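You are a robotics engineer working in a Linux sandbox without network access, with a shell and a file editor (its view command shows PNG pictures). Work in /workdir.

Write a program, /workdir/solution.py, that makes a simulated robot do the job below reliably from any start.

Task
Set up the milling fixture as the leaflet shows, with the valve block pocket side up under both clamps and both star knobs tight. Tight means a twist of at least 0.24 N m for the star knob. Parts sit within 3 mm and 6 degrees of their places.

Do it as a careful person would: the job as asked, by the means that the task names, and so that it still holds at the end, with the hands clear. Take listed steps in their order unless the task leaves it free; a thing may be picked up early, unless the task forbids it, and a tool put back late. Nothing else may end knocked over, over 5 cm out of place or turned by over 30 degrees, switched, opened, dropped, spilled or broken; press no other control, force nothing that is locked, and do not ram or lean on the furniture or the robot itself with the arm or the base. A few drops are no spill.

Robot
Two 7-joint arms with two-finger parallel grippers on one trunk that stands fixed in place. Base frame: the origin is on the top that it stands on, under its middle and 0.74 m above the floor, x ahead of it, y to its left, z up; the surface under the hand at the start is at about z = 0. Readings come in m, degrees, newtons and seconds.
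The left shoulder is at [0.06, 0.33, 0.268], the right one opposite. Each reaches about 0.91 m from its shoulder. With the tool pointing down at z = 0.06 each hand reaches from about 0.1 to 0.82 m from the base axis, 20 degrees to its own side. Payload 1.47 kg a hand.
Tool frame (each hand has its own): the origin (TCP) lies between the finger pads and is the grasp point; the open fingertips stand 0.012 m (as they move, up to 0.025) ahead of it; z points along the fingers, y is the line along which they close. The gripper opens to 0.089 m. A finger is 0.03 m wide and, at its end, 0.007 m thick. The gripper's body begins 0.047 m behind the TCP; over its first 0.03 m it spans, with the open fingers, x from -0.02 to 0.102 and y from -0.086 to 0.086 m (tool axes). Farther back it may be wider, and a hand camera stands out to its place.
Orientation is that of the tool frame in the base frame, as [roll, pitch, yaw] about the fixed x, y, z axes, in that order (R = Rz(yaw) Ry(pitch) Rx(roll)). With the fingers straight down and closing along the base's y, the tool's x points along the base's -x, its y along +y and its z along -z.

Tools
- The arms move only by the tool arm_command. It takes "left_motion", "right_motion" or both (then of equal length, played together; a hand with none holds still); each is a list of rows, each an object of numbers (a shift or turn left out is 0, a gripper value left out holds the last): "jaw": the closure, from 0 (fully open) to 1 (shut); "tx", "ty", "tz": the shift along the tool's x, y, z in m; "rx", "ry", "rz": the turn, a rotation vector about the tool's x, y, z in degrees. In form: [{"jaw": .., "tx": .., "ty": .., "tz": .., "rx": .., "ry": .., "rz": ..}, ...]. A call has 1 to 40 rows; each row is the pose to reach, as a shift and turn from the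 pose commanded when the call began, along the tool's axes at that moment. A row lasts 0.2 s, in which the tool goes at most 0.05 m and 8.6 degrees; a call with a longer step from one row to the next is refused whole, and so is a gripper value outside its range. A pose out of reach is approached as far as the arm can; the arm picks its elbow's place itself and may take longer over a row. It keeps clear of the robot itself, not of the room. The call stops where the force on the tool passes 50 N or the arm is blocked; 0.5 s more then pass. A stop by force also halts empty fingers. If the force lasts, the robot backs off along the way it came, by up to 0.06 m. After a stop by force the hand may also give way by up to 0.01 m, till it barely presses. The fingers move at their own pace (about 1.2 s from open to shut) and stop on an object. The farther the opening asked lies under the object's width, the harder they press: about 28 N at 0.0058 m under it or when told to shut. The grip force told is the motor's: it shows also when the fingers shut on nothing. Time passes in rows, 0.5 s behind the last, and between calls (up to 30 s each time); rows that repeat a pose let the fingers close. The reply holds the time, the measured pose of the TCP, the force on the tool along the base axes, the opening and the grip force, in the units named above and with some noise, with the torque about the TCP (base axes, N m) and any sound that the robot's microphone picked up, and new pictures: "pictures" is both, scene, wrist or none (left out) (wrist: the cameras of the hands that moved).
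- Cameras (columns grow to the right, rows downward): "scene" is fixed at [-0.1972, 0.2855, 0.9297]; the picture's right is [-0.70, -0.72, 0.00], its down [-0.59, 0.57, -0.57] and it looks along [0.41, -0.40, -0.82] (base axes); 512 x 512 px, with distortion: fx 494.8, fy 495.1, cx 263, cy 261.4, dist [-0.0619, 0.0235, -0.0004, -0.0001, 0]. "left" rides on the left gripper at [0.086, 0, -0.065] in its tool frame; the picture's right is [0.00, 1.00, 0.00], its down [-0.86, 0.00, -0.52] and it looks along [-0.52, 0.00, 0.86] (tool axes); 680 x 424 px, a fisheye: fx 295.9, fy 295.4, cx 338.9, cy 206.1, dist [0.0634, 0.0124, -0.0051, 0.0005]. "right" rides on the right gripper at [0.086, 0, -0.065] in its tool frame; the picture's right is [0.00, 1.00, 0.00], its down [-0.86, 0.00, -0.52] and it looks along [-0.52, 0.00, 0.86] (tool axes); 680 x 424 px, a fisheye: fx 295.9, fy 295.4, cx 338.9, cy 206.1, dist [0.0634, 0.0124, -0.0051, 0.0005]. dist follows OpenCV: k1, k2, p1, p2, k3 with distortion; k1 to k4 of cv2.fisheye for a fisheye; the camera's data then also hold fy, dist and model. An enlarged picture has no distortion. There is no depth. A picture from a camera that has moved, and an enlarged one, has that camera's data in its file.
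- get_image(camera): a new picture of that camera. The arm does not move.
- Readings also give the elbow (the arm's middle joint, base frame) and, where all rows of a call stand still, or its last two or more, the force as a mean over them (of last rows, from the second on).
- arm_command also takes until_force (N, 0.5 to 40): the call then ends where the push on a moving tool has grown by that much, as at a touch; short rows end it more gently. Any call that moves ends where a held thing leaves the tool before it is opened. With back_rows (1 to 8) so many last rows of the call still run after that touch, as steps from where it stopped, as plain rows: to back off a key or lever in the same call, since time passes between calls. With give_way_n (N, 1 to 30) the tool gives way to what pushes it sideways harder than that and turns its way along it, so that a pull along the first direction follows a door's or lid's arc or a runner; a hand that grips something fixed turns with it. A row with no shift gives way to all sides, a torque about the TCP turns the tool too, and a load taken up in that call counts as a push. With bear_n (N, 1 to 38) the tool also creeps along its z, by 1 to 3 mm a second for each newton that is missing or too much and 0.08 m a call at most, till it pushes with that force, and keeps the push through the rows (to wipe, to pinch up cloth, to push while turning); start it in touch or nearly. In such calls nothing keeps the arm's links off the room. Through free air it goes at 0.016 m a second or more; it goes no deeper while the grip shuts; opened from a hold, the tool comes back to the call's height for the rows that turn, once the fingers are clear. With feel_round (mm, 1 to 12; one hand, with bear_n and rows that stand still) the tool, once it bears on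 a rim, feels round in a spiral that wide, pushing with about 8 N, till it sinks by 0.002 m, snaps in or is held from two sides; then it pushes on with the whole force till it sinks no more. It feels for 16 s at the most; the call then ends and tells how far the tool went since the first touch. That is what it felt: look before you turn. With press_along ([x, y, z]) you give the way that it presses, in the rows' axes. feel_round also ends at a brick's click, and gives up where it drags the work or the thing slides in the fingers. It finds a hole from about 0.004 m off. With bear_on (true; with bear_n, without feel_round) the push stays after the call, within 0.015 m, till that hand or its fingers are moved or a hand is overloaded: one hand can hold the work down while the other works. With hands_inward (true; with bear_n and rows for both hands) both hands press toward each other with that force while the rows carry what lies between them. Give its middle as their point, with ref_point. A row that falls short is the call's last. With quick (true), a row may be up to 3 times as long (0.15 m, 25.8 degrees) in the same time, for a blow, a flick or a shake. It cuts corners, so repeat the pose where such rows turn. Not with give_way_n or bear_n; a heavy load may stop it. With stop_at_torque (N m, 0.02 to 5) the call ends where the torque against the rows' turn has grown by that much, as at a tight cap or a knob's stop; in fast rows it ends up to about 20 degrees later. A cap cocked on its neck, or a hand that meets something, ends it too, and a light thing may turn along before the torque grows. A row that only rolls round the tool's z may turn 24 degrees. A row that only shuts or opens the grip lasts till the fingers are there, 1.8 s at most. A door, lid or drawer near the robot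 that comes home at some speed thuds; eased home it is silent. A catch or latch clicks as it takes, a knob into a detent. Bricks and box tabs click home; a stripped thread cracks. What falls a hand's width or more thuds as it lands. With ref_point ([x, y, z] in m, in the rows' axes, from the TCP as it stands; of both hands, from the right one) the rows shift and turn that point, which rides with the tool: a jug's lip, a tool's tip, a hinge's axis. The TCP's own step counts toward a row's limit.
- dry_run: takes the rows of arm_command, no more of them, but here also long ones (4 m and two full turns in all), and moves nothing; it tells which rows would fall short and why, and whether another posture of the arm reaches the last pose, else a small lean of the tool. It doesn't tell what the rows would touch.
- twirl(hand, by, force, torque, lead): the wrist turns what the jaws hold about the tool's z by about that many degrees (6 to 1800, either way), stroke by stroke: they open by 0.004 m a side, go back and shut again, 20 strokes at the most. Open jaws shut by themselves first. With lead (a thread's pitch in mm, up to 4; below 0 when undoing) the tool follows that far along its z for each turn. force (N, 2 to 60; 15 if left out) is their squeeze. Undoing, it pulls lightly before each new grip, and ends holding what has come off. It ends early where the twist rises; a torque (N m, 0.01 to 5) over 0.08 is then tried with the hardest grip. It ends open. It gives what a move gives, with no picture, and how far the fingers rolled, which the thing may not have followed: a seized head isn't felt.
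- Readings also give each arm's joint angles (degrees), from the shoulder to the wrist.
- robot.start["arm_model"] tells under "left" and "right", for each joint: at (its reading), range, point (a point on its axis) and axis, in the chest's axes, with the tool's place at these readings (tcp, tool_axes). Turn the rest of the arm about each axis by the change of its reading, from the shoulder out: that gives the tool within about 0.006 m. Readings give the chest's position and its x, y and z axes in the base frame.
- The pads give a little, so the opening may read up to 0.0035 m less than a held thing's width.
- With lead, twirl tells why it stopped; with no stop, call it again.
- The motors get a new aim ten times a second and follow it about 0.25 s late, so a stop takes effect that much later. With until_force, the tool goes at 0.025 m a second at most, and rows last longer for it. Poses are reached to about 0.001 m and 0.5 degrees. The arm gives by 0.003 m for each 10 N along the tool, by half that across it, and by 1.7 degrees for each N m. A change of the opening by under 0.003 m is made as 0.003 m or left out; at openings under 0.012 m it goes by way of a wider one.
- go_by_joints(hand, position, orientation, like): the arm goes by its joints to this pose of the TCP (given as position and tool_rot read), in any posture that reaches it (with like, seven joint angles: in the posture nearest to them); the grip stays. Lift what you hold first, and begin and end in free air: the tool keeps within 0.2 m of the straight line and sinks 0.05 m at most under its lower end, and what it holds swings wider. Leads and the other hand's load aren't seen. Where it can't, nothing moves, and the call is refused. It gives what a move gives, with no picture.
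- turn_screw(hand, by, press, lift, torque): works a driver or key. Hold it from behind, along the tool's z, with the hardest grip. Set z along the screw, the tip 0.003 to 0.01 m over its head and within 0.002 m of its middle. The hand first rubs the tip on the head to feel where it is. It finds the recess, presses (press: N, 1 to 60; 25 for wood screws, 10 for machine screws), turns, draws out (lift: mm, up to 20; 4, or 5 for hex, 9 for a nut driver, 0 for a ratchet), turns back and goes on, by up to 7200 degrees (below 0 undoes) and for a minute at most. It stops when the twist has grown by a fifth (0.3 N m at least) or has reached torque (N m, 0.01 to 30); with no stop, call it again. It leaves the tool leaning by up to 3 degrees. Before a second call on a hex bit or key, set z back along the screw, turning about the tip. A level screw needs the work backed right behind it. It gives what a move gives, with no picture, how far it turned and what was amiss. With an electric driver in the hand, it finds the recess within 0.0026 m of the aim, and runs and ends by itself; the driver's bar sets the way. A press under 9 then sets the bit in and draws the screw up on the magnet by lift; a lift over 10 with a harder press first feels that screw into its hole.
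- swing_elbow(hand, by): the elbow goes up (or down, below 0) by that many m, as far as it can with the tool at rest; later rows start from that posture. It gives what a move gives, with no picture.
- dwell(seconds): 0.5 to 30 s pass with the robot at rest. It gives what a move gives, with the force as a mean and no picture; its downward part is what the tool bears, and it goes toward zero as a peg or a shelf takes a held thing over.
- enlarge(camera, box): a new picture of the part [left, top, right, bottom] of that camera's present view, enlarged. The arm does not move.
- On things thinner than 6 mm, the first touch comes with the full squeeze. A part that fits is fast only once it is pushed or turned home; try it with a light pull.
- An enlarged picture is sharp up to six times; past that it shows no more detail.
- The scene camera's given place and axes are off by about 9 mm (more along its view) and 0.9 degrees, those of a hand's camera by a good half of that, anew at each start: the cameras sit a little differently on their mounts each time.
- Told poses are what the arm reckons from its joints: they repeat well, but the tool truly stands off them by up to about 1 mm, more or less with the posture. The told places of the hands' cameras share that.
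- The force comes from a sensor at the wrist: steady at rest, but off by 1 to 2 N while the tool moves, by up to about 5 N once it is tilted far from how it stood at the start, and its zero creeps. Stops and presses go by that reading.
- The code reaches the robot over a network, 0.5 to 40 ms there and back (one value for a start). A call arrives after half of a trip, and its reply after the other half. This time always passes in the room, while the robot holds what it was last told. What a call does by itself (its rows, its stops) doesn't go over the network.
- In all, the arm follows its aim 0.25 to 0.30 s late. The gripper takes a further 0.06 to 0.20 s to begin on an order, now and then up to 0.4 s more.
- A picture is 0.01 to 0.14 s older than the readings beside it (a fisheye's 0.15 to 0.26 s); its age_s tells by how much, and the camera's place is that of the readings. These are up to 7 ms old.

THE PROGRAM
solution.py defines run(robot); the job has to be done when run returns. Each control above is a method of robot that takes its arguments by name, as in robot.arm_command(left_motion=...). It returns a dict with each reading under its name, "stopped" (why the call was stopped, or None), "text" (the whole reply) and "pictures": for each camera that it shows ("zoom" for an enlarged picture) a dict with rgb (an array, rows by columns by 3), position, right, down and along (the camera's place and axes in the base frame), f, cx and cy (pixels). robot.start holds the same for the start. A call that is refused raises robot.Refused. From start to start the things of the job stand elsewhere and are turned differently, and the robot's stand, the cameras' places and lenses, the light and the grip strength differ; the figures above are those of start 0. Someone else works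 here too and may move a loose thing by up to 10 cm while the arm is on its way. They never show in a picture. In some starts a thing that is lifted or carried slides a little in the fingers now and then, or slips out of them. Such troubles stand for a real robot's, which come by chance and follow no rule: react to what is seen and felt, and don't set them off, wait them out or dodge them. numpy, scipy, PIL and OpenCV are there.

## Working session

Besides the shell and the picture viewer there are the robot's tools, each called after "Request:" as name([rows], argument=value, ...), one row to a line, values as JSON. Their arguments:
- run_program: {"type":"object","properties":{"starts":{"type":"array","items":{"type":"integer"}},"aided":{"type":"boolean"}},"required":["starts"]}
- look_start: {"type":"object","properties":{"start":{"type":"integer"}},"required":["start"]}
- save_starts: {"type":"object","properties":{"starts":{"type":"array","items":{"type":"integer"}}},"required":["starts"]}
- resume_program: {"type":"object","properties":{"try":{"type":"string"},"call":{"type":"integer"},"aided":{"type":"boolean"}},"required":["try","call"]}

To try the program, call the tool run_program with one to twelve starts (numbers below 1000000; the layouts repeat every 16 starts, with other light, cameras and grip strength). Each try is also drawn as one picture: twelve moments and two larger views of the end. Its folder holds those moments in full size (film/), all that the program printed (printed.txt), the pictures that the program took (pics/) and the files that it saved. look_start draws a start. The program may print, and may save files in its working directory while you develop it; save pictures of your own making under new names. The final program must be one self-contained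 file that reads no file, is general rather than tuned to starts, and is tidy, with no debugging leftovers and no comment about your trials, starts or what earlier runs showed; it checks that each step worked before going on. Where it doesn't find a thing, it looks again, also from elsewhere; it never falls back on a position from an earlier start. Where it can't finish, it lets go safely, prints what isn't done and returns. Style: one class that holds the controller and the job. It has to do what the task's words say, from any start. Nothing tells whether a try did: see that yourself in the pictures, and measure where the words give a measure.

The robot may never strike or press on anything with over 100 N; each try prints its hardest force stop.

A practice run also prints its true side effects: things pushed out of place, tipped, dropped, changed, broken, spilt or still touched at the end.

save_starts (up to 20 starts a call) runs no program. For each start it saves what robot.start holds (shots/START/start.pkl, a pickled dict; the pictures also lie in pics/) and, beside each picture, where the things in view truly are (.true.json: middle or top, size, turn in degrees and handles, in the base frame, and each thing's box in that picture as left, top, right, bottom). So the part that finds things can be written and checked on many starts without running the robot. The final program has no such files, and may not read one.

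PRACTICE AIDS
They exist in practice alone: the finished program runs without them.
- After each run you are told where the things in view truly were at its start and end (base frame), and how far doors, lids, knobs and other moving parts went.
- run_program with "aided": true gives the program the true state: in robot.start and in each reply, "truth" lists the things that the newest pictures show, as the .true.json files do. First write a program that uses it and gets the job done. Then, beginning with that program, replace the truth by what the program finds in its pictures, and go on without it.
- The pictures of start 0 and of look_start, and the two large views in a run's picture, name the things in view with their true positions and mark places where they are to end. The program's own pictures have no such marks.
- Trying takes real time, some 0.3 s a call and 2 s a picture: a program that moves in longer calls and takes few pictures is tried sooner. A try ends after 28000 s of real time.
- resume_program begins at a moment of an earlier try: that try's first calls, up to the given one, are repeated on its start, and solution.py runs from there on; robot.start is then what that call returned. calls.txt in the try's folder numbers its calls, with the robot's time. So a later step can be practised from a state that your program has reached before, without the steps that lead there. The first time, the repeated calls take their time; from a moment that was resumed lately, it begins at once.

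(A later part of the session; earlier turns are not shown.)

```bash
cd /workdir && sed -n 931,1380p solution.py
```

```text
        """The mean edge agreement of a thing at a pose, the share of it in view, and its length in view (mm)."""
        outline = self.outline(view, thing, frame, others)
        if len(outline.points) < 5:
            return Record(score=0.0, share=0.0, length=0.0)
        pixels, normals = self.drawn(view, outline, [frame])
        weights = outline.weights * self.openness(view, thing, pixels)[0]
        level = int(self.scale(view, frame[:3, 3]) > 5000)
        shifts = np.array([-1, 0, 1])[:, None, None] * 2 ** level
        score = self.agreement(view, pixels + shifts * normals, normals, level).max(0)
        return Record(score=score @ weights / (weights.sum() + 1e-9), share=weights.sum() / outline.whole,
                      length=weights.sum())

    def covers(self, view, thing, frame, pixel, shifts=np.zeros((1, 3))):
        """For each of some level shifts, whether a thing at a pose then lies on the ray through a pixel."""
        heights = apply(frame, thing.shape.hull)[:, 2]
        ray = np.linspace(*(self.on_level(view, pixel, height) for height in (heights.min(), heights.max())), 12)
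        return distance(thing.shape.solids, apply(inverse(frame), ray - shifts[:, None])).min(1) < 2.5 * MM

    def sweep(self, view, thing, frames, axes, span, others=(), step=None, pixel=None):
        """Slides each pose along two axes (base frame) over a span; gives the best place and score of each.

        With a pixel, only those places count at which the thing covers it.
        """
        scale = self.scale(view, frames[0][:3, 3])
        step = step or max(span / 14, 1.2 / scale)
        level = int(np.clip(np.log2(step * scale / 1.1), 0, 4))
        ticks = np.arange(-int(span / step), int(span / step) + 1) * step
        grid = np.stack(np.meshgrid(ticks, ticks), -1).reshape(-1, 2)
        found = []
        for frame in frames:
            outline = self.outline(view, thing, frame, others, 110)
            if len(outline.points) < 5:
                continue
            pixels, normals = self.drawn(view, outline, [frame] + [shifted(frame, axis * MM) for axis in axes])
            spots = pixels[0] + np.tensordot(grid / MM, pixels[1:] - pixels[0], 1)
            weights = outline.weights * self.openness(view, thing, spots)
            scores = (self.agreement(view, spots, normals[0], level) * weights).sum(1)
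            scores /= np.maximum(weights.sum(1), max(0.7 * outline.weights.sum(), 0.4 * outline.whole))
            best = np.argsort(-scores)
            if pixel:
                best = best[:120][self.covers(view, thing, frame, pixel, grid[best[:120]] @ np.asarray(axes))]
            found += [(scores[k], shifted(frame, grid[k] @ np.asarray(axes))) for k in best[:1]]
        return sorted(found, key=lambda entry: -entry[0])

    def edge_hits(self, view, thing, frame, others, reach):
        """For the visible edge points of a thing, the nearest clear edge of the picture within `reach` pixels."""
        outline = self.outline(view, thing, frame, others, 1500 if thing.kind == "plate" else 400)
        if len(outline.points) == 0:
            return Record(points=np.zeros((0, 3)), normals=np.zeros((0, 2)), pixels=np.zeros((0, 2)),
                          weights=np.zeros(0))
        pixels, normals = (values[0] for values in self.drawn(view, outline, [frame]))
        level = int(np.clip(np.log2(reach / 3), 0, 3))
        ticks = np.linspace(-reach, reach, 25)
        probes = pixels[:, None] + ticks[:, None] * normals[:, None]
        tensor = self.sample(self.edge_map(view, level).tensor, probes / 2 ** level)
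        x, y = normals[:, :1], normals[:, 1:]
        across = np.sqrt(np.maximum(tensor[..., 0] * x * x + 2 * tensor[..., 1] * x * y + tensor[..., 2] * y * y, 0))
        clean = across ** 2 / (tensor[..., 0] + tensor[..., 2] + 1)
        peak = (across[:, 1:-1] >= across[:, :-2]) & (across[:, 1:-1] > across[:, 2:])
        merit = peak * (clean ** 2 * across ** 0.3 * np.exp(-(ticks / reach) ** 2))[:, 1:-1]
        row, best = np.arange(len(pixels)), merit.argmax(1) + 1
        before, at, after = (across[row, best + k] for k in (-1, 0, 1))
        between = np.clip(0.5 * (before - after) / (before - 2 * at + after - 1e-9), -1, 1)
        offset = ticks[best] + (ticks[1] - ticks[0]) * between
        weights = outline.weights / outline.weights.mean() * peak[row, best - 1] * clean[row, best] ** 2
        return Record(points=outline.points, normals=normals, pixels=pixels + offset[:, None] * normals,
                      weights=weights * self.openness(view, thing, pixels[None])[0])

    def settle(self, views, thing, poses, spread, others=(), reach=2 * MM):
        """Fits parameters, held near zero by their spreads, so that a thing's edges meet those of the pictures.

        `poses(values)` gives the thing's pose as each of the views should show it.
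        """
        spread = np.array(spread, float)
        values = np.zeros(len(spread))
        for stage in (1, 0.6, 0.35, 0.2, 0.0, 0.0):
            frames = poses(values)
            reaches = [max(stage * reach * self.scale(view, frame[:3, 3]), 2.0) for view, frame in zip(views, frames)]
            hits = [self.edge_hits(view, thing, frame, others, r) for view, frame, r in zip(views, frames, reaches)]
            weights = np.concatenate([hit.weights for hit in hits])

            def misses(trial):
                return np.concatenate([
                    ((self.project(view, apply(frame, hit.points)) - hit.pixels) * hit.normals).sum(1) / (0.3 * r)
                    for view, frame, hit, r in zip(views, poses(trial), hits, reaches)])

            miss = misses(values)
            slope = np.stack([(misses(values + 0.01 * step) - miss) / 0.01 for step in np.diag(spread)], 1)
            change = np.zeros(len(spread))
            for _ in range(6):
                trust = EDGE_TRUST * weights / (1 + (miss + slope @ change) ** 2) ** 2
                change = -np.linalg.solve(slope.T * trust @ slope + np.eye(len(spread)),
                                          slope.T * trust @ miss + values / spread)
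            values = values + change * spread
        return values

    def refine(self, views, thing, frame, spread, others=(), reach=2 * MM):
        """The pose that fits best; the spreads are for shifts along and turns about the base axes."""
        spread = np.maximum(np.array(spread, float), 1e-4) * np.r_[[MM] * 3, [np.radians(1)] * 3]
        pivot = pose(apply(frame, thing.shape.middle))

        def moved(values):
            return pivot @ twist(values) @ inverse(pivot) @ frame

        return moved(self.settle(views, thing, lambda values: [moved(values)] * len(views), spread, others, reach))

    # ---------------------------------------------------------------------- plate, holder and leaflet

    def plan_view(self, view, height, step=1.5 * MM):
        """The bench as seen on a level plane: its colours, where they are valid, and the pixels' places."""
        x, y = np.meshgrid(np.arange(0.0, 0.62, step), np.arange(-0.85, 0.85, step))
        places = np.stack([x, y, np.full_like(x, height)], -1)
        pixels = self.project(view, places)
        return self.sample(self.colours(view), pixels), self.sample(self.unobstructed(view), pixels) > 0.99, places

    def spot_plate(self, view):
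        """The plate's pose from the pattern of its dark holes and screws, or None."""
        colours, valid, places = self.plan_view(view, PLATE_TOP * MM)
        light = cv2.GaussianBlur(colours[..., 0], (0, 0), 1.5)
        dark = cv2.morphologyEx(light, cv2.MORPH_BLACKHAT, np.ones((13, 13), np.uint8))
        dark = cv2.GaussianBlur(dark, (0, 0), 1.5) * cv2.erode(valid.astype(np.uint8), np.ones((9, 9), np.uint8))
        peaks = (dark == cv2.dilate(dark, np.ones((11, 11), np.uint8))) & (dark > 0.2) & (places[..., 0] < 0.45)
        spots = (places[peaks][:, :2] @ (1, 1j))[np.argsort(-dark[peaks])[:120]]
        pattern = PLATE_MARKS[:, :2] @ (1, 1j)
        best = (6.5, None)
        for a, b in zip(*np.nonzero(np.triu(np.abs(pattern[:, None] - pattern)) > 0.11)):
            ratio = (spots - spots[:, None]) / (pattern[b] - pattern[a])
            first, second = np.nonzero(np.abs(np.abs(ratio) - 1) < 0.05)
            if len(first):
                laid = spots[first, None] + ratio[first, second, None] * (pattern - pattern[a])
                scores = (1 - (np.abs(laid[..., None] - spots).min(2) / 0.006) ** 2).clip(0).sum(1)
                if scores.max() > best[0]:
                    k = scores.argmax()
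                    turn = ratio[first[k], second[k]]
                    origin = spots[first[k]] - turn * pattern[a]
                    best = (scores[k], pose((origin.real, origin.imag, 0), np.degrees(np.angle(turn))))
        return best[1]

    def dark_disc(self, view, place, radius):
        """The pixel at the middle of a level dark disc near a place, or None if it isn't seen whole."""
        step = 0.2 * MM
        ticks = np.arange(-75, 76) * step
        pixels = self.project(view, place + np.stack([*np.meshgrid(ticks, ticks), np.zeros((151, 151))], -1))
        valid = self.sample(self.unobstructed(view), pixels) > 0.99
        if not valid[50:100, 50:100].all():
            return None
        light = np.exp(cv2.GaussianBlur(self.sample(self.colours(view), pixels)[..., 0], (0, 0), 1.0))
        dark = (light < (np.percentile(light[50:100, 50:100], 10) + np.median(light[valid])) / 2) | ~valid
        labels = cv2.connectedComponents(dark.astype(np.uint8))[1]
        label = np.bincount(labels[50:100, 50:100].ravel(), minlength=2)[1:].argmax() + 1
        rims = cv2.findContours((labels == label).astype(np.uint8), cv2.RETR_EXTERNAL, cv2.CHAIN_APPROX_NONE)[0]
        if not rims or len(rims[0]) < 40:
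            return None
        centre = cv2.fitEllipse(rims[0])[0]
        radii = norm(rims[0][:, 0] - centre) * step
        if abs(radii.mean() - radius) > 0.9 * MM or radii.std() > 0.3 * MM:
            return None
        return self.project(view, place + np.r_[(np.array(centre) - 75) * step, 0])

    def spot_holder(self, view):
        """The holder's pose from its blue top, or None unless all of it is in view."""
        colours, valid, places = self.plan_view(view, HOLDER_TOP * MM)
        blue = (colours[..., 1] < np.median(colours[valid][:, 1]) - 0.65) & valid
        count, labels, stats, _ = cv2.connectedComponentsWithStats(blue.astype(np.uint8))
        if count < 2:
            return None
        top = places[labels == 1 + stats[1:, cv2.CC_STAT_AREA].argmax()]
        (x, y), sides, yaw = cv2.minAreaRect(top[:, :2].astype(np.float32) * 1000)
        if norm(np.sort(sides) - (170, 210)) > 22:
            return None
        holder = self.thing("holder", None)
        starts = [pose((x * MM, y * MM, 0), yaw + 90 * (sides[1] > sides[0]) + half) for half in (0, 180)]
        frames = [self.refine([view], holder, self.sweep(view, holder, [start], np.eye(3)[:2], 0.014)[0][1],
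                              (8, 8, 4, 0, 0, 3), reach=5 * MM) for start in starts]
        return max(frames, key=lambda frame: self.match(view, holder, frame).score)

    def spot_leaflet(self, views):
        """The pose of the leaflet's sheet, which leans back behind the plate, and how well it matches."""
        leaflet = self.thing("leaflet", None)
        behind = self.plate.pose[:3, 3] * (1, 1, 0)
        frames = np.array([pose(behind + (x, y, 0), yaw, -LEAFLET_SLOPE) for x in np.arange(0.10, 0.33, 0.008)
                           for y in np.arange(-0.24, 0.24, 0.008) for yaw in np.arange(-16, 17, 2.0)])
        scores = np.zeros(len(frames))
        for view in views:
            outline = self.outline(view, leaflet, frames[len(frames) // 2], limit=60)
            pixels, normals = self.drawn(view, outline, frames)
            scores += (self.agreement(view, pixels, normals, 1) * self.openness(view, leaflet, pixels)).mean(1)
        found = []
        for k in np.argsort(-scores)[:6]:
            frame = self.refine(views, leaflet, frames[k], (10, 10, 3, 0, 1, 3), reach=0.008)
            matches = [self.match(view, leaflet, frame) for view in views]
            found.append((sum(m.score * m.share for m in matches) / max(sum(m.share for m in matches), 0.8), frame))
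        return max(found, key=lambda entry: entry[0])

    def calibrate(self, hand, views):
        """Finds how a hand's camera truly sits, and with it the plate, from views of the plate's holes."""
        seen = []
        for view in views:
            frame = self.spot_plate(view)
            if frame is not None:
                discs = [(mark[:3], self.dark_disc(view, apply(frame, mark[:3]), mark[3])) for mark in PLATE_MARKS]
                discs = [disc for disc in discs if disc[1] is not None]
                if len(discs) >= 5:
                    seen.append((view, *map(np.array, zip(*discs))))
        if len(seen) < 3:
            return False
        flat = pose(self.plate.pose[:3, 3] * (1, 1, 0), heading(self.plate.pose[:3, 0]))
        spread = np.r_[[6 * MM] * 3, [0.012] * 3, 0.02, 0.02, 0.5 * MM, 0.002, 0.002, 0.05,
                       np.tile([0.3 * MM] * 3 + [0.0006] * 3, len(seen))]

        def misses(values):
            mount, plate, result = twist(values[:6]), flat @ twist(values[6:12]), []
            for (view, marks, pixels), error in zip(seen, values[12:].reshape(-1, 6)):
                points = apply(inverse(view.told @ twist(error) @ mount) @ plate, marks)
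                result.append((self.pixels(view.lens, points) - pixels).ravel() / 0.4)
            return np.concatenate(result + [values / spread])

        fit = least_squares(misses, np.zeros(len(spread)), x_scale=spread)
        fit = least_squares(misses, fit.x, x_scale=spread, loss="soft_l1", f_scale=2)
        if np.median(np.abs(fit.fun)) > 1.5:
            return False
        self.mount_errors[hand] = twist(fit.x[:6])
        self.plates[hand] = self.plate.pose = flat @ twist(fit.x[6:12])
        self.calibrated.add(hand)
        return True

    # ---------------------------------------------------------------------------------- loose parts

    def bench_mask(self, view):
        """Where a picture shows the bench, the plate or the holder."""
        if "bench" not in view.cache:
            mask = self.blank(view)
            for thing in self.body + [self.leaflet]:
                self.paint(view, mask, thing.pose, thing.shape.corners)
            x, y, _ = self.on_level(view, np.dstack(np.indices(mask.shape)[::-1]), 0.02).transpose(2, 0, 1)
            mask[(x < 0) | (x > self.wall - 0.03) | (np.abs(y - self.plate.pose[1, 3]) > BENCH_HALF_WIDTH)] = 1
            view.cache["bench"] = (cv2.dilate(mask, np.ones((11, 11), np.uint8)) == 0) & (self.unobstructed(view) > 0)
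        return view.cache["bench"]

    def silhouette(self, view, thing, margin=0.0, clouds=None):
        """The pixels that a thing covers, grown or shrunk by a margin in m."""
        mask = self.paint(view, self.blank(view), thing.pose, thing.shape.corners if clouds is None else clouds)
        margin *= self.scale(view, middle(thing))
        if margin < 0:
            return cv2.distanceTransform(mask, cv2.DIST_L2, 3) > -margin
        return cv2.distanceTransform(1 - mask, cv2.DIST_L2, 3) <= margin

    def foreground(self, view):
        """The pixels whose colour marks a part: red, yellow, or greyer than the bench or the holder."""
        if "foreground" in view.cache:
            return view.cache["foreground"]
        colours = cv2.GaussianBlur(self.colours(view), (0, 0), 2)
        seen = self.bench_mask(view)
        bare = seen & ~self.silhouette(view, self.plate, 3 * MM) & ~self.silhouette(view, self.holder, 3 * MM)
        if bare.mean() > 0.1:
            self.bench_colours[view.hand] = np.median(colours[bare], 0)
        usual = self.bench_colours.get(view.hand, np.median(colours, (0, 1)))
        plain = (bare & (norm((colours - usual)[..., 1:]) < 0.15))[..., None]
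        local = np.dstack([(colours - usual) * plain, plain]).astype(np.float32)
        local = cv2.resize(local, (64, 64), interpolation=cv2.INTER_AREA)
        local = cv2.resize(cv2.GaussianBlur(local, (0, 0), 5), plain.shape[1::-1])
        light, warm, green = (colours - usual - local[..., :3] / (local[..., 3:] + 0.01)).transpose(2, 0, 1)
        grey = bare & (warm < -0.065)
        top = seen & self.silhouette(view, self.holder, -3 * MM, self.holder.shape.corners[:1])
        if top.any():
            grey |= top & (warm > np.median(warm[top]) + 0.3) & (light > np.median(light[top]) - 0.1)
        marks = [apply(pose(mark[:3]), ring(mark[3] + 3 * MM, 0)) for mark in PLATE_MARKS]
        face = self.plate.shape.corners[0] * (1, 1, 0) + UP * PLATE_TOP * MM
        top = seen & self.silhouette(view, self.plate, -4 * MM, [face])
        top &= ~self.silhouette(view, self.plate, 2.5 * MM, self.plate.shape.corners[1:] + marks)
        grey |= top & (cv2.dilate(self.edge_map(view, 0).strength, np.ones((5, 5), np.uint8)) > 3)
        red, yellow = seen & (warm > 0.25) & (green < -0.35), seen & (green > 0.17)
        view.cache["foreground"] = Record(red=red, yellow=yellow, grey=grey & ~red & ~yellow, light=light)
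        return view.cache["foreground"]

    def placings(self, view, part, pixel, turn):
        """Groups of poses in which a part seen at a pixel may rest: on the bench, the plate or the holder."""
        heights = [0.0]
        for thing, top in ((self.plate, PLATE_TOP * MM), (self.holder, HOLDER_TOP * MM)):
            place = apply(inverse(thing.pose), self.on_level(view, pixel, top + 0.01))
            outside = np.max(np.abs(place[:2]) - thing.shape.hull[:, :2].max(0))
            heights = heights * int(outside > -0.03) + [top] * int(outside < 0.8 * part.shape.reach)
        for tilt in RESTS[part.kind]:
            period = 180 if part.kind in REVERSIBLE and tilt else 360 if tilt % 180 else PERIODS.get(part.kind, 1)
            for height in heights:
                level = apply(resting(part.kind, (0, 0, height), 0, tilt), part.shape.hull)[:, 2].max()
                place = np.r_[self.on_level(view, pixel, level)[:2], height]
                yield [resting(part.kind, place, yaw, tilt) for yaw in range(0, period, turn)]

    def pinpoint(self, views, thing, frame, others, span=5 * MM):
        """A part's pose on its support, from a rough one."""
        pivot = pose(apply(frame, thing.shape.middle))
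        turns = np.arange(-9, 10, 3) if thing.kind in PERIODS or abs(frame[2, 2]) < 0.9 else (0,)
        frames = [pivot @ pose(yaw=turn) @ inverse(pivot) @ frame for turn in turns]
        step = max(span / 12, 1.3 / self.scale(views[0], pivot[:3, 3]))
        found = self.sweep(views[0], thing, frames, np.eye(3)[:2], span, others, step)
        spread = (2, 2, 1, 1.5, 1.5, 3) if thing.leaning else (2, 2, 0.2, 0, 0, 3 * (len(turns) > 1))
        return self.refine(views, thing, found[0][1], spread, others, 1.5 * MM) if found else frame

    def stands(self, part, others):
        """Whether a part has something under its middle, and reaches into nothing."""
        lowest = apply(part.pose, part.shape.hull)[:, 2].min()
        return (abs(lowest - self.support(middle(part))) < 3 * MM
                and max(overlap(part, other) for other in others) < 3.5 * MM)

    def phantom(self, part):
        """Whether a hand has already reached in vain for such a part at that place."""
        return any(kind == part.kind and norm(place - middle(part)) < 0.008 for kind, place in self.phantoms)

    def identify(self, view, blob, others, second=None):
        """The part that best accounts for a blob, if need be with a second view of it; None if none does."""
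        guesses = []
        for kind in blob.kinds:
            part, lost = self.thing(kind, None), self.hunting and kind in self.missing()
            span = max(0.014, (0.95 if lost else 0.8) * part.shape.reach)
            turn, step = (6, span / 22) if lost else (12, None)
            for frames in self.placings(view, part, blob.pixel, turn):
                found = self.sweep(view, part, frames, np.eye(3)[:2], span, others, step, blob.pixel)
                guesses += [(score + 0.15 * lost, self.thing(kind, frame))
                            for score, frame in found[:2 if len(frames) > 9 else 1]]
            for x, y in {"washer": HOLDER_PEGS, "thin pin": HOLDER_HOLES}.get(kind, ()):
                height = PEG_TOP if kind == "washer" else HOLDER_FLOOR
                guesses.append((1.0, self.thing(kind, self.holder.pose @ pose(np.array([x, y, height]) * MM))))
        guesses = [(score, part) for score, part in guesses
                   if score > 0.2 and self.silhouette(view, part, 5 * MM)[blob.pixel[::-1]] and not self.phantom(part)]
        parts = []
        for score, part in sorted(guesses, key=lambda guess: -guess[0])[:12]:
            part.stowed = score == 1.0
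            part.pose = self.pinpoint([view], part, part.pose, others)
            if (part.stowed or self.stands(part, others)) and self.weigh(part, view, blob, others, second):
                parts.append(part)
        return max(parts, key=lambda part: part.merit, default=None)

    def weigh(self, part, view, blob, others, second):
        """Gives a guessed part its merit; false if too little of it is in view."""
        part.match = self.match(view, part, part.pose, others)
        if part.match.share < 0.35:
            return False
        cover = self.silhouette(view, part, 1.5 * MM)[blob.mask].mean()
        part.merit = (part.match.score + 0.4 * cover + 0.04 * np.log(part.match.length + 1)
                      + 0.05 * part.stowed - 0.08 * part.leaning)
        if second:
            backing = self.match(second, part, self.pinpoint([second], part, part.pose, others, 3 * MM), others)
            part.merit += 0.7 * min(1, 2 * backing.share) * (backing.score - 0.5)
        return True

    def leanings(self, view, kind, pixel):
        """Poses of every slant for a part seen at a pixel: low down, and on the fixture if that is near."""
        place = apply(inverse(self.plate.pose), self.on_level(view, pixel, 0.04))
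        near = distance(self.plate.shape.solids, place) < 0.03
        period = PERIODS.get(kind, 1)
        for tilt in range(0, 91 if kind in REVERSIBLE else 181, 18):
            spins = int(period * np.sin(np.radians(tilt)) / 91 + 1) * (4 if period == 360 and tilt % 180 else 1)
            for spin in np.linspace(0, period, spins, endpoint=False):
                for yaw in range(0, 360 if tilt % 180 else period, 12):
                    for level in (0.005, 0.045)[:1 + near]:
                        frame = resting(kind, (0, 0, level), yaw, tilt, spin)
                        centre = apply(frame, SHAPES[kind].middle)
                        yield shifted(frame, self.on_level(view, pixel, centre[2]) - centre)

    def identify_leaning(self, view, blob, others, second, kind):
        """A part of a given kind, lying or leaning in any way, that accounts for a blob in two views; or None."""
        part, guesses, parts = self.thing(kind, None), [], []
        span = max(0.014, 0.9 * part.shape.reach)
        frames = list(self.leanings(view, kind, blob.pixel))
        for score, frame in self.sweep(view, part, frames, np.eye(3)[:2], span, (), span / 11, blob.pixel)[:60]:
            ray = unit(apply(frame, part.shape.middle) - self.camera(view)[:3, 3])
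            aside = 0.1 * unit(np.cross(ray, frame[:3, 3] - self.camera(second)[:3, 3]))
            found = self.sweep(second, part, [frame], (ray, aside), 0.03, (), span / 14)
            guesses += [(score + backing, frame) for backing, frame in found]
        for _, frame in sorted(guesses, key=lambda guess: -guess[0])[:12]:
            for reach in (0.12 * span, 2 * MM):
                frame = self.refine([view, second], part, frame, (5, 5, 8, 10, 10, 6), others, reach)
            guess = self.thing(kind, frame)
            guess.leaning = True
            depth = max(-apply(frame, part.shape.hull)[:, 2].min(), *(overlap(guess, other) for other in others))
            if abs(depth) < 5 * MM and not self.phantom(guess) and self.weigh(guess, view, blob, others, second):
                parts.append(guess)
        return max(parts, key=lambda part: part.merit, default=None)

    def recognise(self, view, blob, second):
        """The part that a blob surely is, or None.  A lost part, which may lie in any way, takes a second view."""
        others = [self.plate, self.holder] + self.parts
        if second is None:
            part = blob.whole and not self.hunting and self.identify(view, blob, others)
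            plain = part and (part.stowed or part.kind in ("knob", "button", "clamp", "block"))
            return part if plain and part.match.score > 0.75 else None
        found = list(filter(None, [self.identify(view, blob, others, second)]))
        if self.hunting and not any(part.merit > 1.5 for part in found):
            found += filter(None, [self.identify_leaning(view, blob, others, second, kind)
                                   for kind in sorted(self.missing()) if COLOURS.get(kind, "grey") == blob.colour])
        found = [part for part in found if part.match.score > 0.45 and part.merit > (1.0 if part.leaning else 0.85)]
        return max(found, key=lambda part: part.merit, default=None)

    def accounted(self, view, part):
        """The pixels whose marks a known part accounts for; of a broad part in its seat, only those along its edges."""
        if not (part.seated and part.kind in ("block", "clamp")):
            return self.silhouette(view, part, 4 * MM)
        edges = apply(part.pose, self.outline(view, part, part.pose, limit=2000).points)
        mask, radius = self.blank(view), int(4 * MM * self.scale(view, middle(part)))
        for pixel in np.clip(self.project(view, edges), -2e4, 2e4):
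            cv2.circle(mask, tuple(map(int, pixel)), radius, 1, -1)
        return mask > 0

    def blobs(self, view):
        """The marked patches of a view that no known part accounts for, one by one, with the kinds they may be."""
        marked = self.foreground(view)
        rest = marked.red | marked.yellow | marked.grey
        inner = cv2.distanceTransform(np.pad(self.unobstructed(view), 1).astype(np.uint8), cv2.DIST_L2, 3)[1:-1, 1:-1]
        scale = self.scale(view, self.on_level(view, np.array(rest.shape[::-1]) / 2, 0.02)) * MM
        explained = []
        for _ in range(16):
            for part in self.parts:
                if not any(part is other for other in explained) and not (self.held and part is self.held.part):
                    rest &= ~self.accounted(view, part)
                    explained.append(part)
            _, peak, _, pixel = cv2.minMaxLoc(cv2.GaussianBlur(rest.astype(np.float32), (0, 0), 3 * scale) * rest)
            if peak < 0.25:
                return
            colour = next(name for name in ("red", "yellow", "grey") if vars(marked)[name][pixel[::-1]])
            labels = cv2.connectedComponents((rest & vars(marked)[colour]).astype(np.uint8))[1]
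            mask = labels == labels[pixel[::-1]]
            depth = cv2.distanceTransform(mask.astype(np.uint8), cv2.DIST_L2, 3)
            core = np.argwhere(depth > 0.8 * depth.max())[:, ::-1]
            pixel = tuple(map(int, core[norm(core - core.mean(0)).argmin()]))
            area, dark = mask.sum() / scale ** 2, np.median(marked.light[mask]) < -0.15
            sized = {"clamp": area > 400 and dark, "block": area > 900, "knob": True, "button": True}
            kinds = [kind for kind in RESTS if COLOURS.get(kind, "grey") == colour and sized.get(kind, area < 2500)
                     and (self.surplus(kind) < 0 or self.loose(kind))]
            count = len(self.parts)
            yield Record(view=view, pixel=pixel, mask=mask, colour=colour, kinds=kinds, area=area,
                         whole=inner[mask].min() > 3, place=self.on_level(view, pixel, 0.025))
            if len(self.parts) == count or not self.silhouette(view, self.parts[-1], 4 * MM)[pixel[::-1]]:
                rest &= ~mask

    # --------------------------------------------------------------------------------------- survey

    def look_from(self, viewpoints, points=None):
        """A picture from the first of the viewpoints that a hand gets to, or None."""
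        for viewpoint in viewpoints[:4]:
            if self.travel(viewpoint.hand, viewpoint.tool):
                return self.photograph(viewpoint.hand, points)
        return None

    @staticmethod
    def unlike(viewpoints, yaws):
        """Viewpoints in an order that puts those last which look from about the given sides."""
        def cost(viewpoint):
            apart = wrap(yaw_and_lean(viewpoint.tool)[0] - np.array(yaws, float))
            return viewpoint.cost + 1.8 * np.exp(-(apart / 65) ** 2).sum()
```

```bash
cd /workdir && sed -n 1381,1850p solution.py
```

```text
        return sorted(viewpoints, key=cost)

    def overview(self, y, hands=HANDS):
        return self.look_from(self.viewpoints(np.array([0.31, y, 0]), 0.55, 0, hands, lowest=0.36))

    def calibrate_on_plate(self, hand):
        """Looks at the plate from different sides and distances until the hand's camera is calibrated."""
        views, yaws = [], []
        for k, (along, span, slant) in enumerate(CALIBRATION_VIEWS):
            target = apply(self.plate.pose, (along, 0, PLATE_TOP * MM))
            viewpoints = self.unlike(self.viewpoints(target, span, slant, [hand], lowest=0.15), yaws)
            view = self.look_from(viewpoints, apply(self.plate.pose, self.plate.shape.hull))
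            if view:
                views.append(view)
                yaws.append(yaw_and_lean(view.tool)[0])
            if k >= 4 and self.calibrate(hand, views):
                return

    def find_holder(self, views):
        """Finds the holder in the given overviews, or else in new ones."""
        middle_y = self.plate.pose[1, 3]
        for view in [*views, -0.3, 0.3, 0.0, -0.45, 0.45]:
            if isinstance(view, float):
                view = self.overview(np.clip(middle_y + view, -0.6, 0.6))
            frame = view and self.spot_holder(view)
            if frame is not None:
                self.holder = self.thing("holder", pose(frame[:3, 3] * (1, 1, 0), heading(frame[:3, 0])))
                return
        raise Unfinished("the parts holder was not found")

    def survey(self):
        """Finds the plate, the leaflet and the holder, and calibrates both cameras."""
        for hand in HANDS:
            self.move(hand, shifted(self.tool(hand), UP * max(0.0, 0.33 - self.tool(hand)[2, 3])))
        views = []
        for hand in HANDS * 2:
            side = np.sign(self.bases[hand][1])
            for y in (0.1, -0.15, 0.35) if self.plate is None else ():
                views.append(self.overview(side * y, [hand]))
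                frame = views[-1] and self.spot_plate(views[-1])
                if frame is not None:
                    self.plate = self.thing("plate", frame)
                    break
            if self.plate and hand not in self.calibrated:
                behind = self.plate.pose[:3, 3] * (1, 1, 0) + (0.16, 0, 0)
                self.leaflet = self.thing("leaflet", pose(behind, 0, -LEAFLET_SLOPE))
                views.append(self.overview(self.plate.pose[1, 3] + 0.1 * side, [hand]))
                self.calibrate_on_plate(hand)
        if len(self.calibrated) < 2:
            raise Unfinished("the base plate was not found")
        self.wall = self.plate.pose[0, 3] + WALL_BEHIND_PLATE
        views = [Record(**{**vars(view), "cache": {}}) for view in views if view]
        score, frame = self.spot_leaflet(views)
        for y in (0.0, -0.2, 0.2):
            if score < 0.7:
                views += filter(None, [self.overview(self.plate.pose[1, 3] + y)])
                score, frame = self.spot_leaflet(views)
        self.leaflet.pose = frame
        self.find_holder(views[::-1])

    def study(self, view, second=None):
        """Takes note of the parts that a view shows; `second` is an earlier view of the place looked at."""
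        if self.match(view, self.holder, self.holder.pose).share > 0.55:
            frame = self.refine([view], self.holder, self.holder.pose, (3, 3, 0, 0, 0, 1), self.parts, 4 * MM)
            if self.match(view, self.holder, frame, self.parts).score > 0.55:
                self.holder.pose = frame
        marked = self.foreground(view)
        for part in self.loose():
            mask = self.silhouette(view, part, 1.5 * MM)
            if (self.match(view, part, part.pose, self.things()).share > 0.9 and self.bench_mask(view)[mask].all()
                    and (marked.red | marked.yellow | marked.grey)[mask].mean() < 0.01):
                self.forget(part)
        for blob in self.blobs(view):
            aimed = second is not None and norm(blob.place - second.place) < 0.04
            part = self.recognise(view, blob, second.view if aimed else None)
            if part:
                self.parts.append(part)
                if self.surplus(part.kind) > 0:
                    self.forget(min(self.loose(part.kind), key=lambda other: other.merit))
            else:
                self.doubt(blob, aimed)
        for other in [view] + [doubt.view for doubt in self.doubts]:
            other.cache = {key: other.cache[key] for key in ("open", "bench") if key in other.cache}

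    def doubt(self, blob, looked):
        """Keeps a blob that is not understood for a closer look."""
        same = next((doubt for doubt in self.doubts if norm(doubt.place - blob.place) < 0.03), None)
        if same is None:
            blob.looks = []
            self.doubts.append(blob)
        elif blob.whole and (looked or not same.whole):
            vars(same).update(vars(blob))

    def explains(self, part, doubt, strict):
        """Whether a doubtful blob may belong to a known part beside it; if strict, the part has to cover it."""
        return (doubt.colour in ("grey", COLOURS.get(part.kind))
                and distance(part.shape.solids, apply(inverse(part.pose), doubt.place)) < 0.012
                and (not strict or self.covers(doubt.view, part, part.pose, doubt.pixel)[0]))

    def inspect(self, doubt):
        """A close, slanting look at a doubtful blob, from a side not tried yet."""
        target = doubt.place * (1, 1, 0) + UP * 0.015
        viewpoints = self.unlike(self.viewpoints(target, 0.27, 24), doubt.looks)
        large = doubt.area > 900 or not doubt.whole or self.hunting and "block" in self.missing()
        view = self.look_from(viewpoints, target + ring(0.1 if large else 0.06, 0))
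        doubt.looks.append(yaw_and_lean(view.tool)[0] if view else 0.0)
        if view:
            self.study(view, Record(**vars(doubt)))

    def loose(self, kind=None):
        return [part for part in self.parts if not part.seated and kind in (None, part.kind)
                and not (self.held and part is self.held.part)]

    def forget(self, part):
        self.parts = [other for other in self.parts if other is not part]

    def surplus(self, kind):
        return sum(part.kind == kind for part in self.parts) - sum(seat[0] == kind for seat in SEATS)

    def missing(self):
        return {kind for kind in RESTS if self.surplus(kind) < 0}

    def search(self, focus, spread, pictures=34):
        """Looks over the bench, first round a focus, until no part is missing."""
        grid = np.array([(x, self.plate.pose[1, 3] + y, 0.02) for x in np.arange(0.02, self.wall - 0.06, 0.02)
                         for y in np.arange(0.03 - BENCH_HALF_WIDTH, BENCH_HALF_WIDTH - 0.02, 0.02)])
        grid = grid[np.min([distance(thing.shape.solids, apply(inverse(thing.pose), grid))
                            for thing in self.body + [self.leaflet]], 0) > 0.01]
        prior = 0.02 + np.exp(-norm((grid - focus)[:, :2] / spread) ** 2 / 2)
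        nearby = (norm(grid[::3, None] - grid) < 0.15) * prior
        unseen, here = np.ones(len(grid)), focus
        self.doubts = []
        for _ in range(pictures):
            if not self.missing():
                return
            late = unseen @ prior < 0.05 * prior.sum()
            pending = [doubt for doubt in self.doubts if len(doubt.looks) < (3 if late else 1)
                       and not any(self.explains(part, doubt, late) for part in self.parts)]
            close = [doubt for doubt in pending if doubt.whole or unseen[norm(grid - doubt.place).argmin()] < 0.3
                     or unseen @ prior < 0.15 * prior.sum()]
            if close:
                doubt = min(close, key=lambda doubt: norm(doubt.place - here) + len(doubt.looks))
                self.inspect(doubt)
                continue
            here = grid[::3][np.argmax(nearby @ unseen * np.exp(-norm(grid[::3] - here)))] * (1, 1, 0)
            view = self.look_from(self.viewpoints(here, 0.44, lowest=0.2), here + ring(0.175, 0))
            unseen[norm(grid - here) < 0.12] *= 0.5
            if view:
                self.study(view)
                inner = cv2.erode(np.pad(self.unobstructed(view), 1), np.ones((61, 61), np.uint8))[1:-1, 1:-1]
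                unseen *= 1 - 0.97 * self.sample(inner * self.bench_mask(view), self.project(view, grid)[None])[0]

    # ------------------------------------------------------------------------------- grasp planning

    @staticmethod
    def alike(kind, frame):
        """The poses in which a part looks the same, turned about its axis; a round one that lies gets its y level."""
        axis = frame[:3, 2]
        if kind in PERIODS or abs(axis[2]) > 0.95:
            return [frame @ pose(yaw=yaw) for yaw in range(0, 360, PERIODS.get(kind, 10))]
        level = pose(frame[:3, 3], heading(axis), np.degrees(np.arccos(axis[2])))
        return [level, level @ pose(yaw=180)]

    @staticmethod
    def styles(part, grip, lean, source, target, floors, thorough):
        """Ways for the pads to sit on a part at one lean: in-hand poses with their costs.

        `floors` are the heights that the fingers have to stay above at the source and at the target.
        A thorough list has many ways, else there is only the cheapest for each height and side.
        """
        tip = fingertip(grip.width)
        centre = apply(inverse(grip.frame), part.shape.middle)
        turn = tool_pose((0, 0, 0), 0, lean)
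        side, depth = (values.ravel() * MM for values in np.meshgrid(np.arange(-40, 41, 2.0), np.arange(-20, 36, 0.7)))

        def on_pad(points):
            points = (points - grip.touch.mean(0)) @ turn[:3, :3]
            u, w = points[:, 0] + side[:, None], depth[:, None] - points[:, 2]
            return u, w, np.minimum(PAD_HALF_WIDTH - np.abs(u), np.minimum(w, PAD_LENGTH - w))

        outline = apply(inverse(grip.frame), part.shape.points[::3])
        blocked = (on_pad(outline[np.abs(outline[:, 1]) > grip.width / 2 + 0.6 * MM])[2] > -1.5 * MM).any(1)
        u, w, inside = on_pad(grip.touch)
        weights = ((inside / MM - 0.5) / 2.5).clip(0, 1)
        total = weights.sum(1) + 1e-9
        mean_u, mean_w = (weights * u).sum(1) / total, (weights * w).sum(1) / total
        length = np.sqrt(12 * (weights * ((u - mean_u[:, None]) ** 2 + (w - mean_w[:, None]) ** 2)).sum(1) / total)
        places = grip.touch.mean(0) - np.c_[side, 0 * side, tip - depth] @ turn[:3, :3].T
        arms = places + np.c_[mean_u, 0 * side, tip - mean_w] @ turn[:3, :3].T - centre
        costs = (grip.cost + 6 * MM / (length + 1e-6) + 3 / np.sqrt(total) + 0.4 * (mean_u / PAD_HALF_WIDTH) ** 2
                 + 0.1 * np.abs(side) / PAD_HALF_WIDTH)
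        lows = []
        corners = box_points(np.array([(-PAD_HALF_WIDTH, PAD_HALF_WIDTH), np.array([-1, 1]) * (grip.width / 2 + 0.01),
                                       (tip - PAD_LENGTH, tip)]) / MM)
        for frame, floor in zip((source, target), floors):
            frame = frame @ grip.frame
            lows.append(apply(frame, places[:, None] + corners @ turn[:3, :3].T)[..., 2].min(1) - floor)
            costs += 0.2 * (norm((arms @ frame[:3, :3].T)[:, :2]) / 0.012) ** 2 + 0.8 * (lows[-1] < FINGER_HEIGHTS[1])
        costs[(total < 1.8) | blocked | (np.minimum(*lows) < FINGER_HEIGHTS[0])] = np.inf
        chosen = set(5 * np.flatnonzero(costs[::5] < 6)) if thorough else set()
        lanes = [side == 0] + [(way * side > low * MM) & (way * side < high * MM) for way in (1, -1)
                               for low, high in ((5, 13), (13, 41)) + ((7, 9), (9, 11), (11, 13)) * thorough]
        for lane in lanes:
            for first in FINGER_HEIGHTS:
                for second in FINGER_HEIGHTS:
                    allowed = np.where(lane & (lows[0] >= first) & (lows[1] >= second), costs, np.inf)
                    chosen |= {allowed.argmin()} if allowed.min() < 6 else set()
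        return [Record(in_hand=inverse(grip.frame @ shifted(turn, places[k])), cost=costs[k], side=side[k],
                       contact=np.array([mean_u[k], 0, tip - mean_w[k]])) for k in chosen]

    def support(self, place):
        """The height of the bench, the plate or the holder under a place."""
        for thing, top in ((self.plate, PLATE_TOP), (self.holder, HOLDER_TOP)):
            if distance(thing.shape.solids[:1], apply(inverse(thing.pose), np.r_[place[:2], 0.01])) < 0:
                return top * MM
        return 0.0

    def floor(self, part, frame):
        """The height that fingers have to stay above to reach a part at a pose."""
        return max(apply(frame, part.shape.hull)[:, 2].min(), self.support(apply(frame, part.shape.middle)))

    def awkwardness(self, hand, tools):
        """What it costs an arm to take tool poses: its posture, and room for its wrist."""
        angles, costs = self.postures(hand, np.r_[tools, [shifted(backed(tool, 0.03), UP * 0.02) for tool in tools]])
        costs = costs.reshape(2, -1).max(0)
        joints = self.chain(hand, angles[:len(tools)])[1]
        links = np.concatenate([np.linspace(joints[:, a], joints[:, b], 5, axis=1) for a, b in ((3, 4), (4, 6))], 1)
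        costs[self.room(hand, links, [self.guards[1 + HANDS.index(hand)]]) < 0.055] = np.inf
        return costs

    def mistrust(self, hand, tools):
        """What it costs to try tool poses that are like those at which the hand has failed."""
        costs = np.zeros(len(tools))
        for side, tool in self.failures:
            if side == hand:
                cosines = (np.einsum("nij,ij->n", tools[:, :3, :3], tool[:3, :3]) - 1) / 2
                turned = np.degrees(np.arccos(cosines.clip(-1, 1)))
                costs += 3 * np.exp(-(turned / 35) ** 2) * (norm(tools[:, :3, 3] - tool[:3, 3]) < 0.03)
        return costs

    def best_pose(self, hand, part, tools, costs, width, lift, limit):
        """The cheapest of some tool poses at which the hand has room, also lifted and drawn back; or None."""
        costs = costs + self.mistrust(hand, tools)
        order = [k for k in np.argsort(costs) if costs[k] < limit]
        width += 6 * MM + 5 * MM * (part.kind == "knob")
        best = None
        for batch in (order[:5], order[5:]):
            if not batch or (best and best.cost < costs[batch[0]] + 0.1):
                continue
            near = tools[batch]
            fingers, body = (placed(near, cloud) for cloud in self.hand_points(width))
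            fine = self.room(hand, fingers + UP * 0.5 * MM, [part]) > 0
            if not fine.any():
                continue
            batch, near, fingers, body = np.array(batch)[fine], near[fine], fingers[fine], body[fine]
            back = -near[:, None, :3, 2]
            fingers = np.concatenate([fingers + UP * 4 * MM, fingers + UP * lift, fingers + 0.04 * back], 1)
            beside = self.room(hand, fingers, [part], table=False)
            around = self.room(hand, np.concatenate([body, body + UP * lift, body + 0.06 * back], 1), [part])
            around = np.minimum(around, self.room_at_tips(near, part) + MM)
            totals = costs[batch] + 1.2 * np.exp(-beside / (2 * MM)) + 1.5 * np.exp(-around / (10 * MM))
            totals[around < 4 * MM] += 6
            totals[(beside < 0) | (around < 1.5 * MM)] = np.inf
            k = totals.argmin()
            if totals[k] < limit and (best is None or totals[k] < best.cost):
                best = Record(tool=near[k], cost=totals[k], index=batch[k],
                              opening=min(FULL_GAP, width + np.clip(2 * beside[k] - 3 * MM, 0, 6 * MM)))
        return best

    def plan(self, part, goal, limit, thorough=False):
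        """The best way to take a part from where it rests to a goal, or None."""
        flips = [np.eye(4)] + [twist([0, 0, 2 * part.shape.middle[2], np.pi, 0, 0])] * (part.kind in REVERSIBLE)
        sources = np.array([frame for flip in flips for frame in self.alike(part.kind, part.pose @ flip)])
        floors = self.floor(part, part.pose), self.floor(part, goal.frames[0])
        lift = PULL_OUT if part.stowed else 0.012
        stations = (sources, np.zeros(len(sources)), lift), (goal.frames, goal.costs, goal.lift)
        options = []
        for grip in GRIPS[part.kind][:1 if goal.upright else None]:
            for lean in (0,) if goal.upright else np.arange(-180, 180, 2.5 if thorough else 5):
                ends = []
                for frames, extra, way in stations:
                    tools = frames @ grip.frame @ tool_pose(grip.touch.mean(0), 0, lean)
                    leans = np.degrees(np.arctan2(tools[:, 2, 0], -tools[:, 2, 2]))
                    rolls = np.abs(tools[:, 2, 1])
                    kept = (rolls < min(0.72, rolls.min() + 0.2)) & (leans > -41) & (leans < 71)
                    ends.append(Record(frames=frames[kept], tools=tools[kept], leans=leans[kept], lift=way, costs={},
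                                       extra=(extra + 4 * rolls ** 2)[kept]))
                if not all(len(end.frames) for end in ends):
                    continue
                least = [np.abs(end.leans).argmin() for end in ends]
                slant = [end.leans[k] for end, k in zip(ends, least)]
                if abs(slant[0] - slant[1]) < 20 and lean % 10 and not thorough:
                    continue
                base = sum(0.45 * (value / 35) ** 2 + 0.005 * abs(value) for value in slant)
                source, target = (end.frames[k] for end, k in zip(ends, least))
                for style in self.styles(part, grip, lean, source, target, floors, thorough):
                    shallow = goal.upright and style.in_hand[2, 3] > KNOB_GRIP + 0.011
                    if not (goal.upright and style.side):
                        options.append((base + style.cost + 5 * shallow, grip, style, ends))
        best = None
        for cost, grip, style, ends in sorted(options, key=lambda option: option[0]):
            if cost > limit:
                break
            body = apply(inverse(style.in_hand), self.hand_points(grip.width)[1])
            if distance(part.shape.solids, body).min() < 2 * MM:
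                continue
            for hand in HANDS:
                total, found = cost + 0.25 * (hand in self.parked), []
                for end in ends:
                    if hand not in end.costs:
                        end.costs[hand] = self.awkwardness(hand, end.tools) + end.extra
                if total + sum(end.costs[hand].min() for end in ends) > limit:
                    continue
                for end in ends:
                    tools = end.frames @ inverse(style.in_hand)
                    choice = self.best_pose(hand, part, tools, end.costs[hand], grip.width, end.lift, limit - total)
                    if choice is None:
                        break
                    found.append(choice)
                    total += choice.cost
                else:
                    limit = total - 0.05
                    best = Record(hand=hand, cost=total, in_hand=style.in_hand, contact=style.contact, width=grip.width,
                                  tool=found[0].tool, opening=found[0].opening, lift=lift, goal=goal)
        return best

    def plan_place(self, goal):
        """The best tool pose for setting the held part on one of a goal's poses, with that pose; or None."""
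        held = self.held
        tools = goal.frames @ inverse(held.in_hand)
        kept = np.flatnonzero(tools[:, 2, 2] < -0.15)
        if len(kept) == 0:
            return None
        costs = self.awkwardness(held.hand, tools[kept]) + goal.costs[kept] + 1.5 * (1 + tools[kept, 2, 2])
        choice = self.best_pose(held.hand, held.part, tools[kept], costs, held.gap, goal.lift, 12.0)
        if choice:
            choice.target = goal.frames[kept[choice.index]]
        return choice

    def seat_goal(self, seat):
        """The poses in which a part fills a seat."""
        frame, knob = self.plate.pose @ seat.pose, seat.kind == "knob"
        frames = [frame @ pose(yaw=yaw) for yaw in range(0, 360, 10)] if knob else self.alike(seat.kind, frame)
        return Record(frames=np.array(frames), costs=np.zeros(len(frames)), lift=seat.depth + HOVER, upright=knob,
                      seat=seat)

    def bench_goal(self, part, seat, rest, shunned=(0, 0, 0)):
        """Poses with a rest's tilt and spin on free spots of the bench, handy for a seat and away from a shunned place.

        An upright part that has to be put down once more is turned, so that other grasps become possible.
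        """
        tilt, spin = rest
        spots = np.array([(x, self.plate.pose[1, 3] + y, 0.0) for x in np.arange(0.2, 0.53, 0.02)
                          for y in np.arange(-0.5, 0.51, 0.02)])
        footprint = np.concatenate([ring(part.shape.reach * share, 0.012)[::3] for share in (0.2, 0.6, 1)])
        free = self.room("left", spots[:, None] + footprint, [part], table=False)
        place = (self.plate.pose @ seat.pose)[:3, 3]
        costs = 2 * np.exp(-free / 0.015) + 1.5 * norm(spots - middle(part)) + 0.7 * norm(spots - place)
        costs += 9 * ((free < 0.012) | (norm(spots - shunned) < 0.16))
        reach = []
        for hand in HANDS:
            tools = [tool_pose(spot + UP * 0.03, heading(spot - self.bases[hand]), -10) for spot in [place, *spots]]
            ease = self.postures(hand, tools)[1].clip(0, 5)
            reach.append(ease[0] + ease[1:] + 6 * np.abs(norm(spots - self.bases[hand]) - 0.43).clip(0.08))
        costs += np.min(reach, 0)
        chosen = []
        for k in np.argsort(costs):
            if len(chosen) < 8 and all(norm(spots[k] - spots[other]) > 0.09 for other in chosen):
                chosen.append(k)
        targets = [(resting(part.kind, spots[k], yaw, tilt, spin + half), 0.6 * (costs[k] - costs[chosen[0]]))
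                   for k in chosen for yaw in range(0, 360, 20) for half in ((0, 180) if tilt % 180 else (0,))]
        frames, costs = map(np.array, zip(*targets))
        if tilt >= 90:
            costs += self.righting_costs(part, frames)
        elif tilt == 0 and seat.relays and part.pose[2, 2] > 0.99:
            costs += 2 * (frames[:, :3, 0] @ part.pose[:3, 1] < 0.6)
        return Record(frames=frames, costs=costs, lift=0.025, upright=False, seat=None, topples=tilt % 90 > 0)

    def righting_costs(self, part, frames):
        """How hard it would be to turn a part on toward upright from each of some poses."""
        places = frames[:, :3, :3] @ part.shape.middle + frames[:, :3, 3]
        yaws = heading((frames[:, :3, 2] - 0.01 * frames[:, :3, 0]).T)
        costs = []
        for turn, lean in ((0, -38), (180, 52)):
            tools = np.array([backed(tool_pose(place + UP * 0.01, yaw + turn, lean), 0.02)
                              for place, yaw in zip(places, yaws)])
            for hand in HANDS:
                room = self.clearance(hand, tools, 0.03, [part], table=False)[1]
                costs.append(self.awkwardness(hand, tools) + 2 * np.exp(-room.clip(-0.02) / 0.01))
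        return np.min(costs, 0).clip(0, 6)

    @staticmethod
    def rests_ahead(part):
        """The tilts and spins at which to put a part down next: nearer to upright first, and last about as it is.

        From a tilt that is no multiple of 90 degrees, it topples the rest of the way.
        """
        tilt = np.degrees(np.arccos(part.pose[2, 2].clip(-1, 1)))
        if part.kind in REVERSIBLE:
            tilt = min(tilt, 180 - tilt)
        if tilt < 30:
            return [(0, 0)]
        if tilt > 135:
            return [(122 if part.kind == "button" else 90, 0), (180, 0)]
        if part.kind in ("clamp", "block") and abs(part.pose[2, 1]) > abs(part.pose[2, 0]):
            return [(0, 0), (50, 90) if part.kind == "clamp" else (90, 0), (90, 90)]
        return [(0, 0), (45 if part.kind == "washer" else 90, 0)]

    def plan_nudge(self, part):
        """A stroke of the shut fingers that pushes a part to where it has more room; or None."""
        centre, skin = middle(part), apply(part.pose, part.shape.skin)
        floor, top, lengths = self.floor(part, part.pose), skin[:, 2].max(), np.arange(1, 16) * 0.01
        axis, fingers = heading(part.pose[:3, 2] + 0.01 * part.pose[:3, 0]), self.hand_points(0.0)[0]
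        courses, strokes = [], []
        for turn in range(0, 360, 5):
            way = pose(yaw=axis + turn)[:3, 0]
            rooms = self.room("left", skin + UP * 2 * MM + lengths[:, None, None] * way, [part], table=False)
            gains = np.minimum(rooms, 0.035) - 0.1 * lengths - (np.minimum.accumulate(rooms) < -2.5 * MM)
            if gains.max() > 0.01:
                cost = 0.6 * abs(np.sin(np.radians(2 * turn))) - 60 * gains.max()
                courses.append((way, lengths[gains.argmax()], cost))
        if not courses:
            return None
        samples = np.random.default_rng(0).uniform((-40, -7, 0.12), (40, 7, 0.78), (4000, 3))
        for k, (lean, side, share) in enumerate(samples):
            (way, length, cost), yaw = courses[k // 4 % len(courses)], 90 * (k % 4)
            tool = tool_pose(centre + side * MM * np.cross(UP, way), heading(way) + yaw, lean * (abs(lean) > 15))
            points = apply(tool, fingers)
            rise = floor + share * min(top - floor, 0.025) - points[:, 2].min()
            ahead = (points[points[:, 2] + rise < top] @ way).max() - (skin @ way).min()
            cost += 1.5 * share + abs(lean) / 40 + abs(side) / 5 + 0.4 * (yaw % 180 == 0)
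            strokes.append((shifted(tool, UP * rise - way * (ahead + 4 * MM)), way * (length + 4 * MM), cost))
        tools, ways, costs = map(np.array, zip(*strokes))
        costs = np.array([self.awkwardness(hand, tools) + self.mistrust(hand, tools) + costs for hand in HANDS])
        for side, k in zip(*np.unravel_index(np.argsort(costs, axis=None)[:np.isfinite(costs).sum()], costs.shape)):
            path = [shifted(tools[k], shift) for shift in (UP * 0.04, *np.linspace(0, ways[k], 6))]
            beside, around = self.clearance(HANDS[side], path, 0.0, [part])
            if beside.min() > 1 * MM and min(around.min(), self.room_at_tips(np.array(path), part).min()) > 4 * MM:
                return Record(hand=HANDS[side], tool=tools[k], way=ways[k], goal=None)
        return None

    def plan_next(self, part, seat):
        """The next move of a part: into its seat if a good grasp allows, else to the bench."""
        best = self.plan(part, self.seat_goal(seat), 12.0)
        if best and best.cost < 6 or part.stowed and part.kind == "knob":
            return best
        total, rests = best.cost if best else np.inf, self.rests_ahead(part)
        for rest in rests:
            goal = self.bench_goal(part, seat, rest)
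            ahead = 2.5 + rest[0] / 13 + rest[1] / 30 + 3 * seat.relays * (rest == rests[-1])
            relay = self.plan(part, goal, min(12.0, total - ahead))
            if relay:
                best, total = relay, relay.cost + ahead
        return best or self.plan(part, goal, 17.0, thorough=True)

    # ------------------------------------------------------------------------------------- handling

    def check_hold(self, hand):
        """Raises Slipped, with the place, if the fingers have lost the part that they held."""
        held = self.held
        if held and held.hand == hand:
            if self.state["stopped"]:
                self.state = self.robot.dwell(seconds=0.5)
            if self.gap(hand) < held.gap - 4 * MM:
                self.held = None
                self.forget(held.part)
                place = apply(self.tool(hand) @ held.in_hand, held.part.shape.middle)
                self.set_gap(hand, self.gap(hand) + 6 * MM)
                self.rise(hand, 0.04)
```

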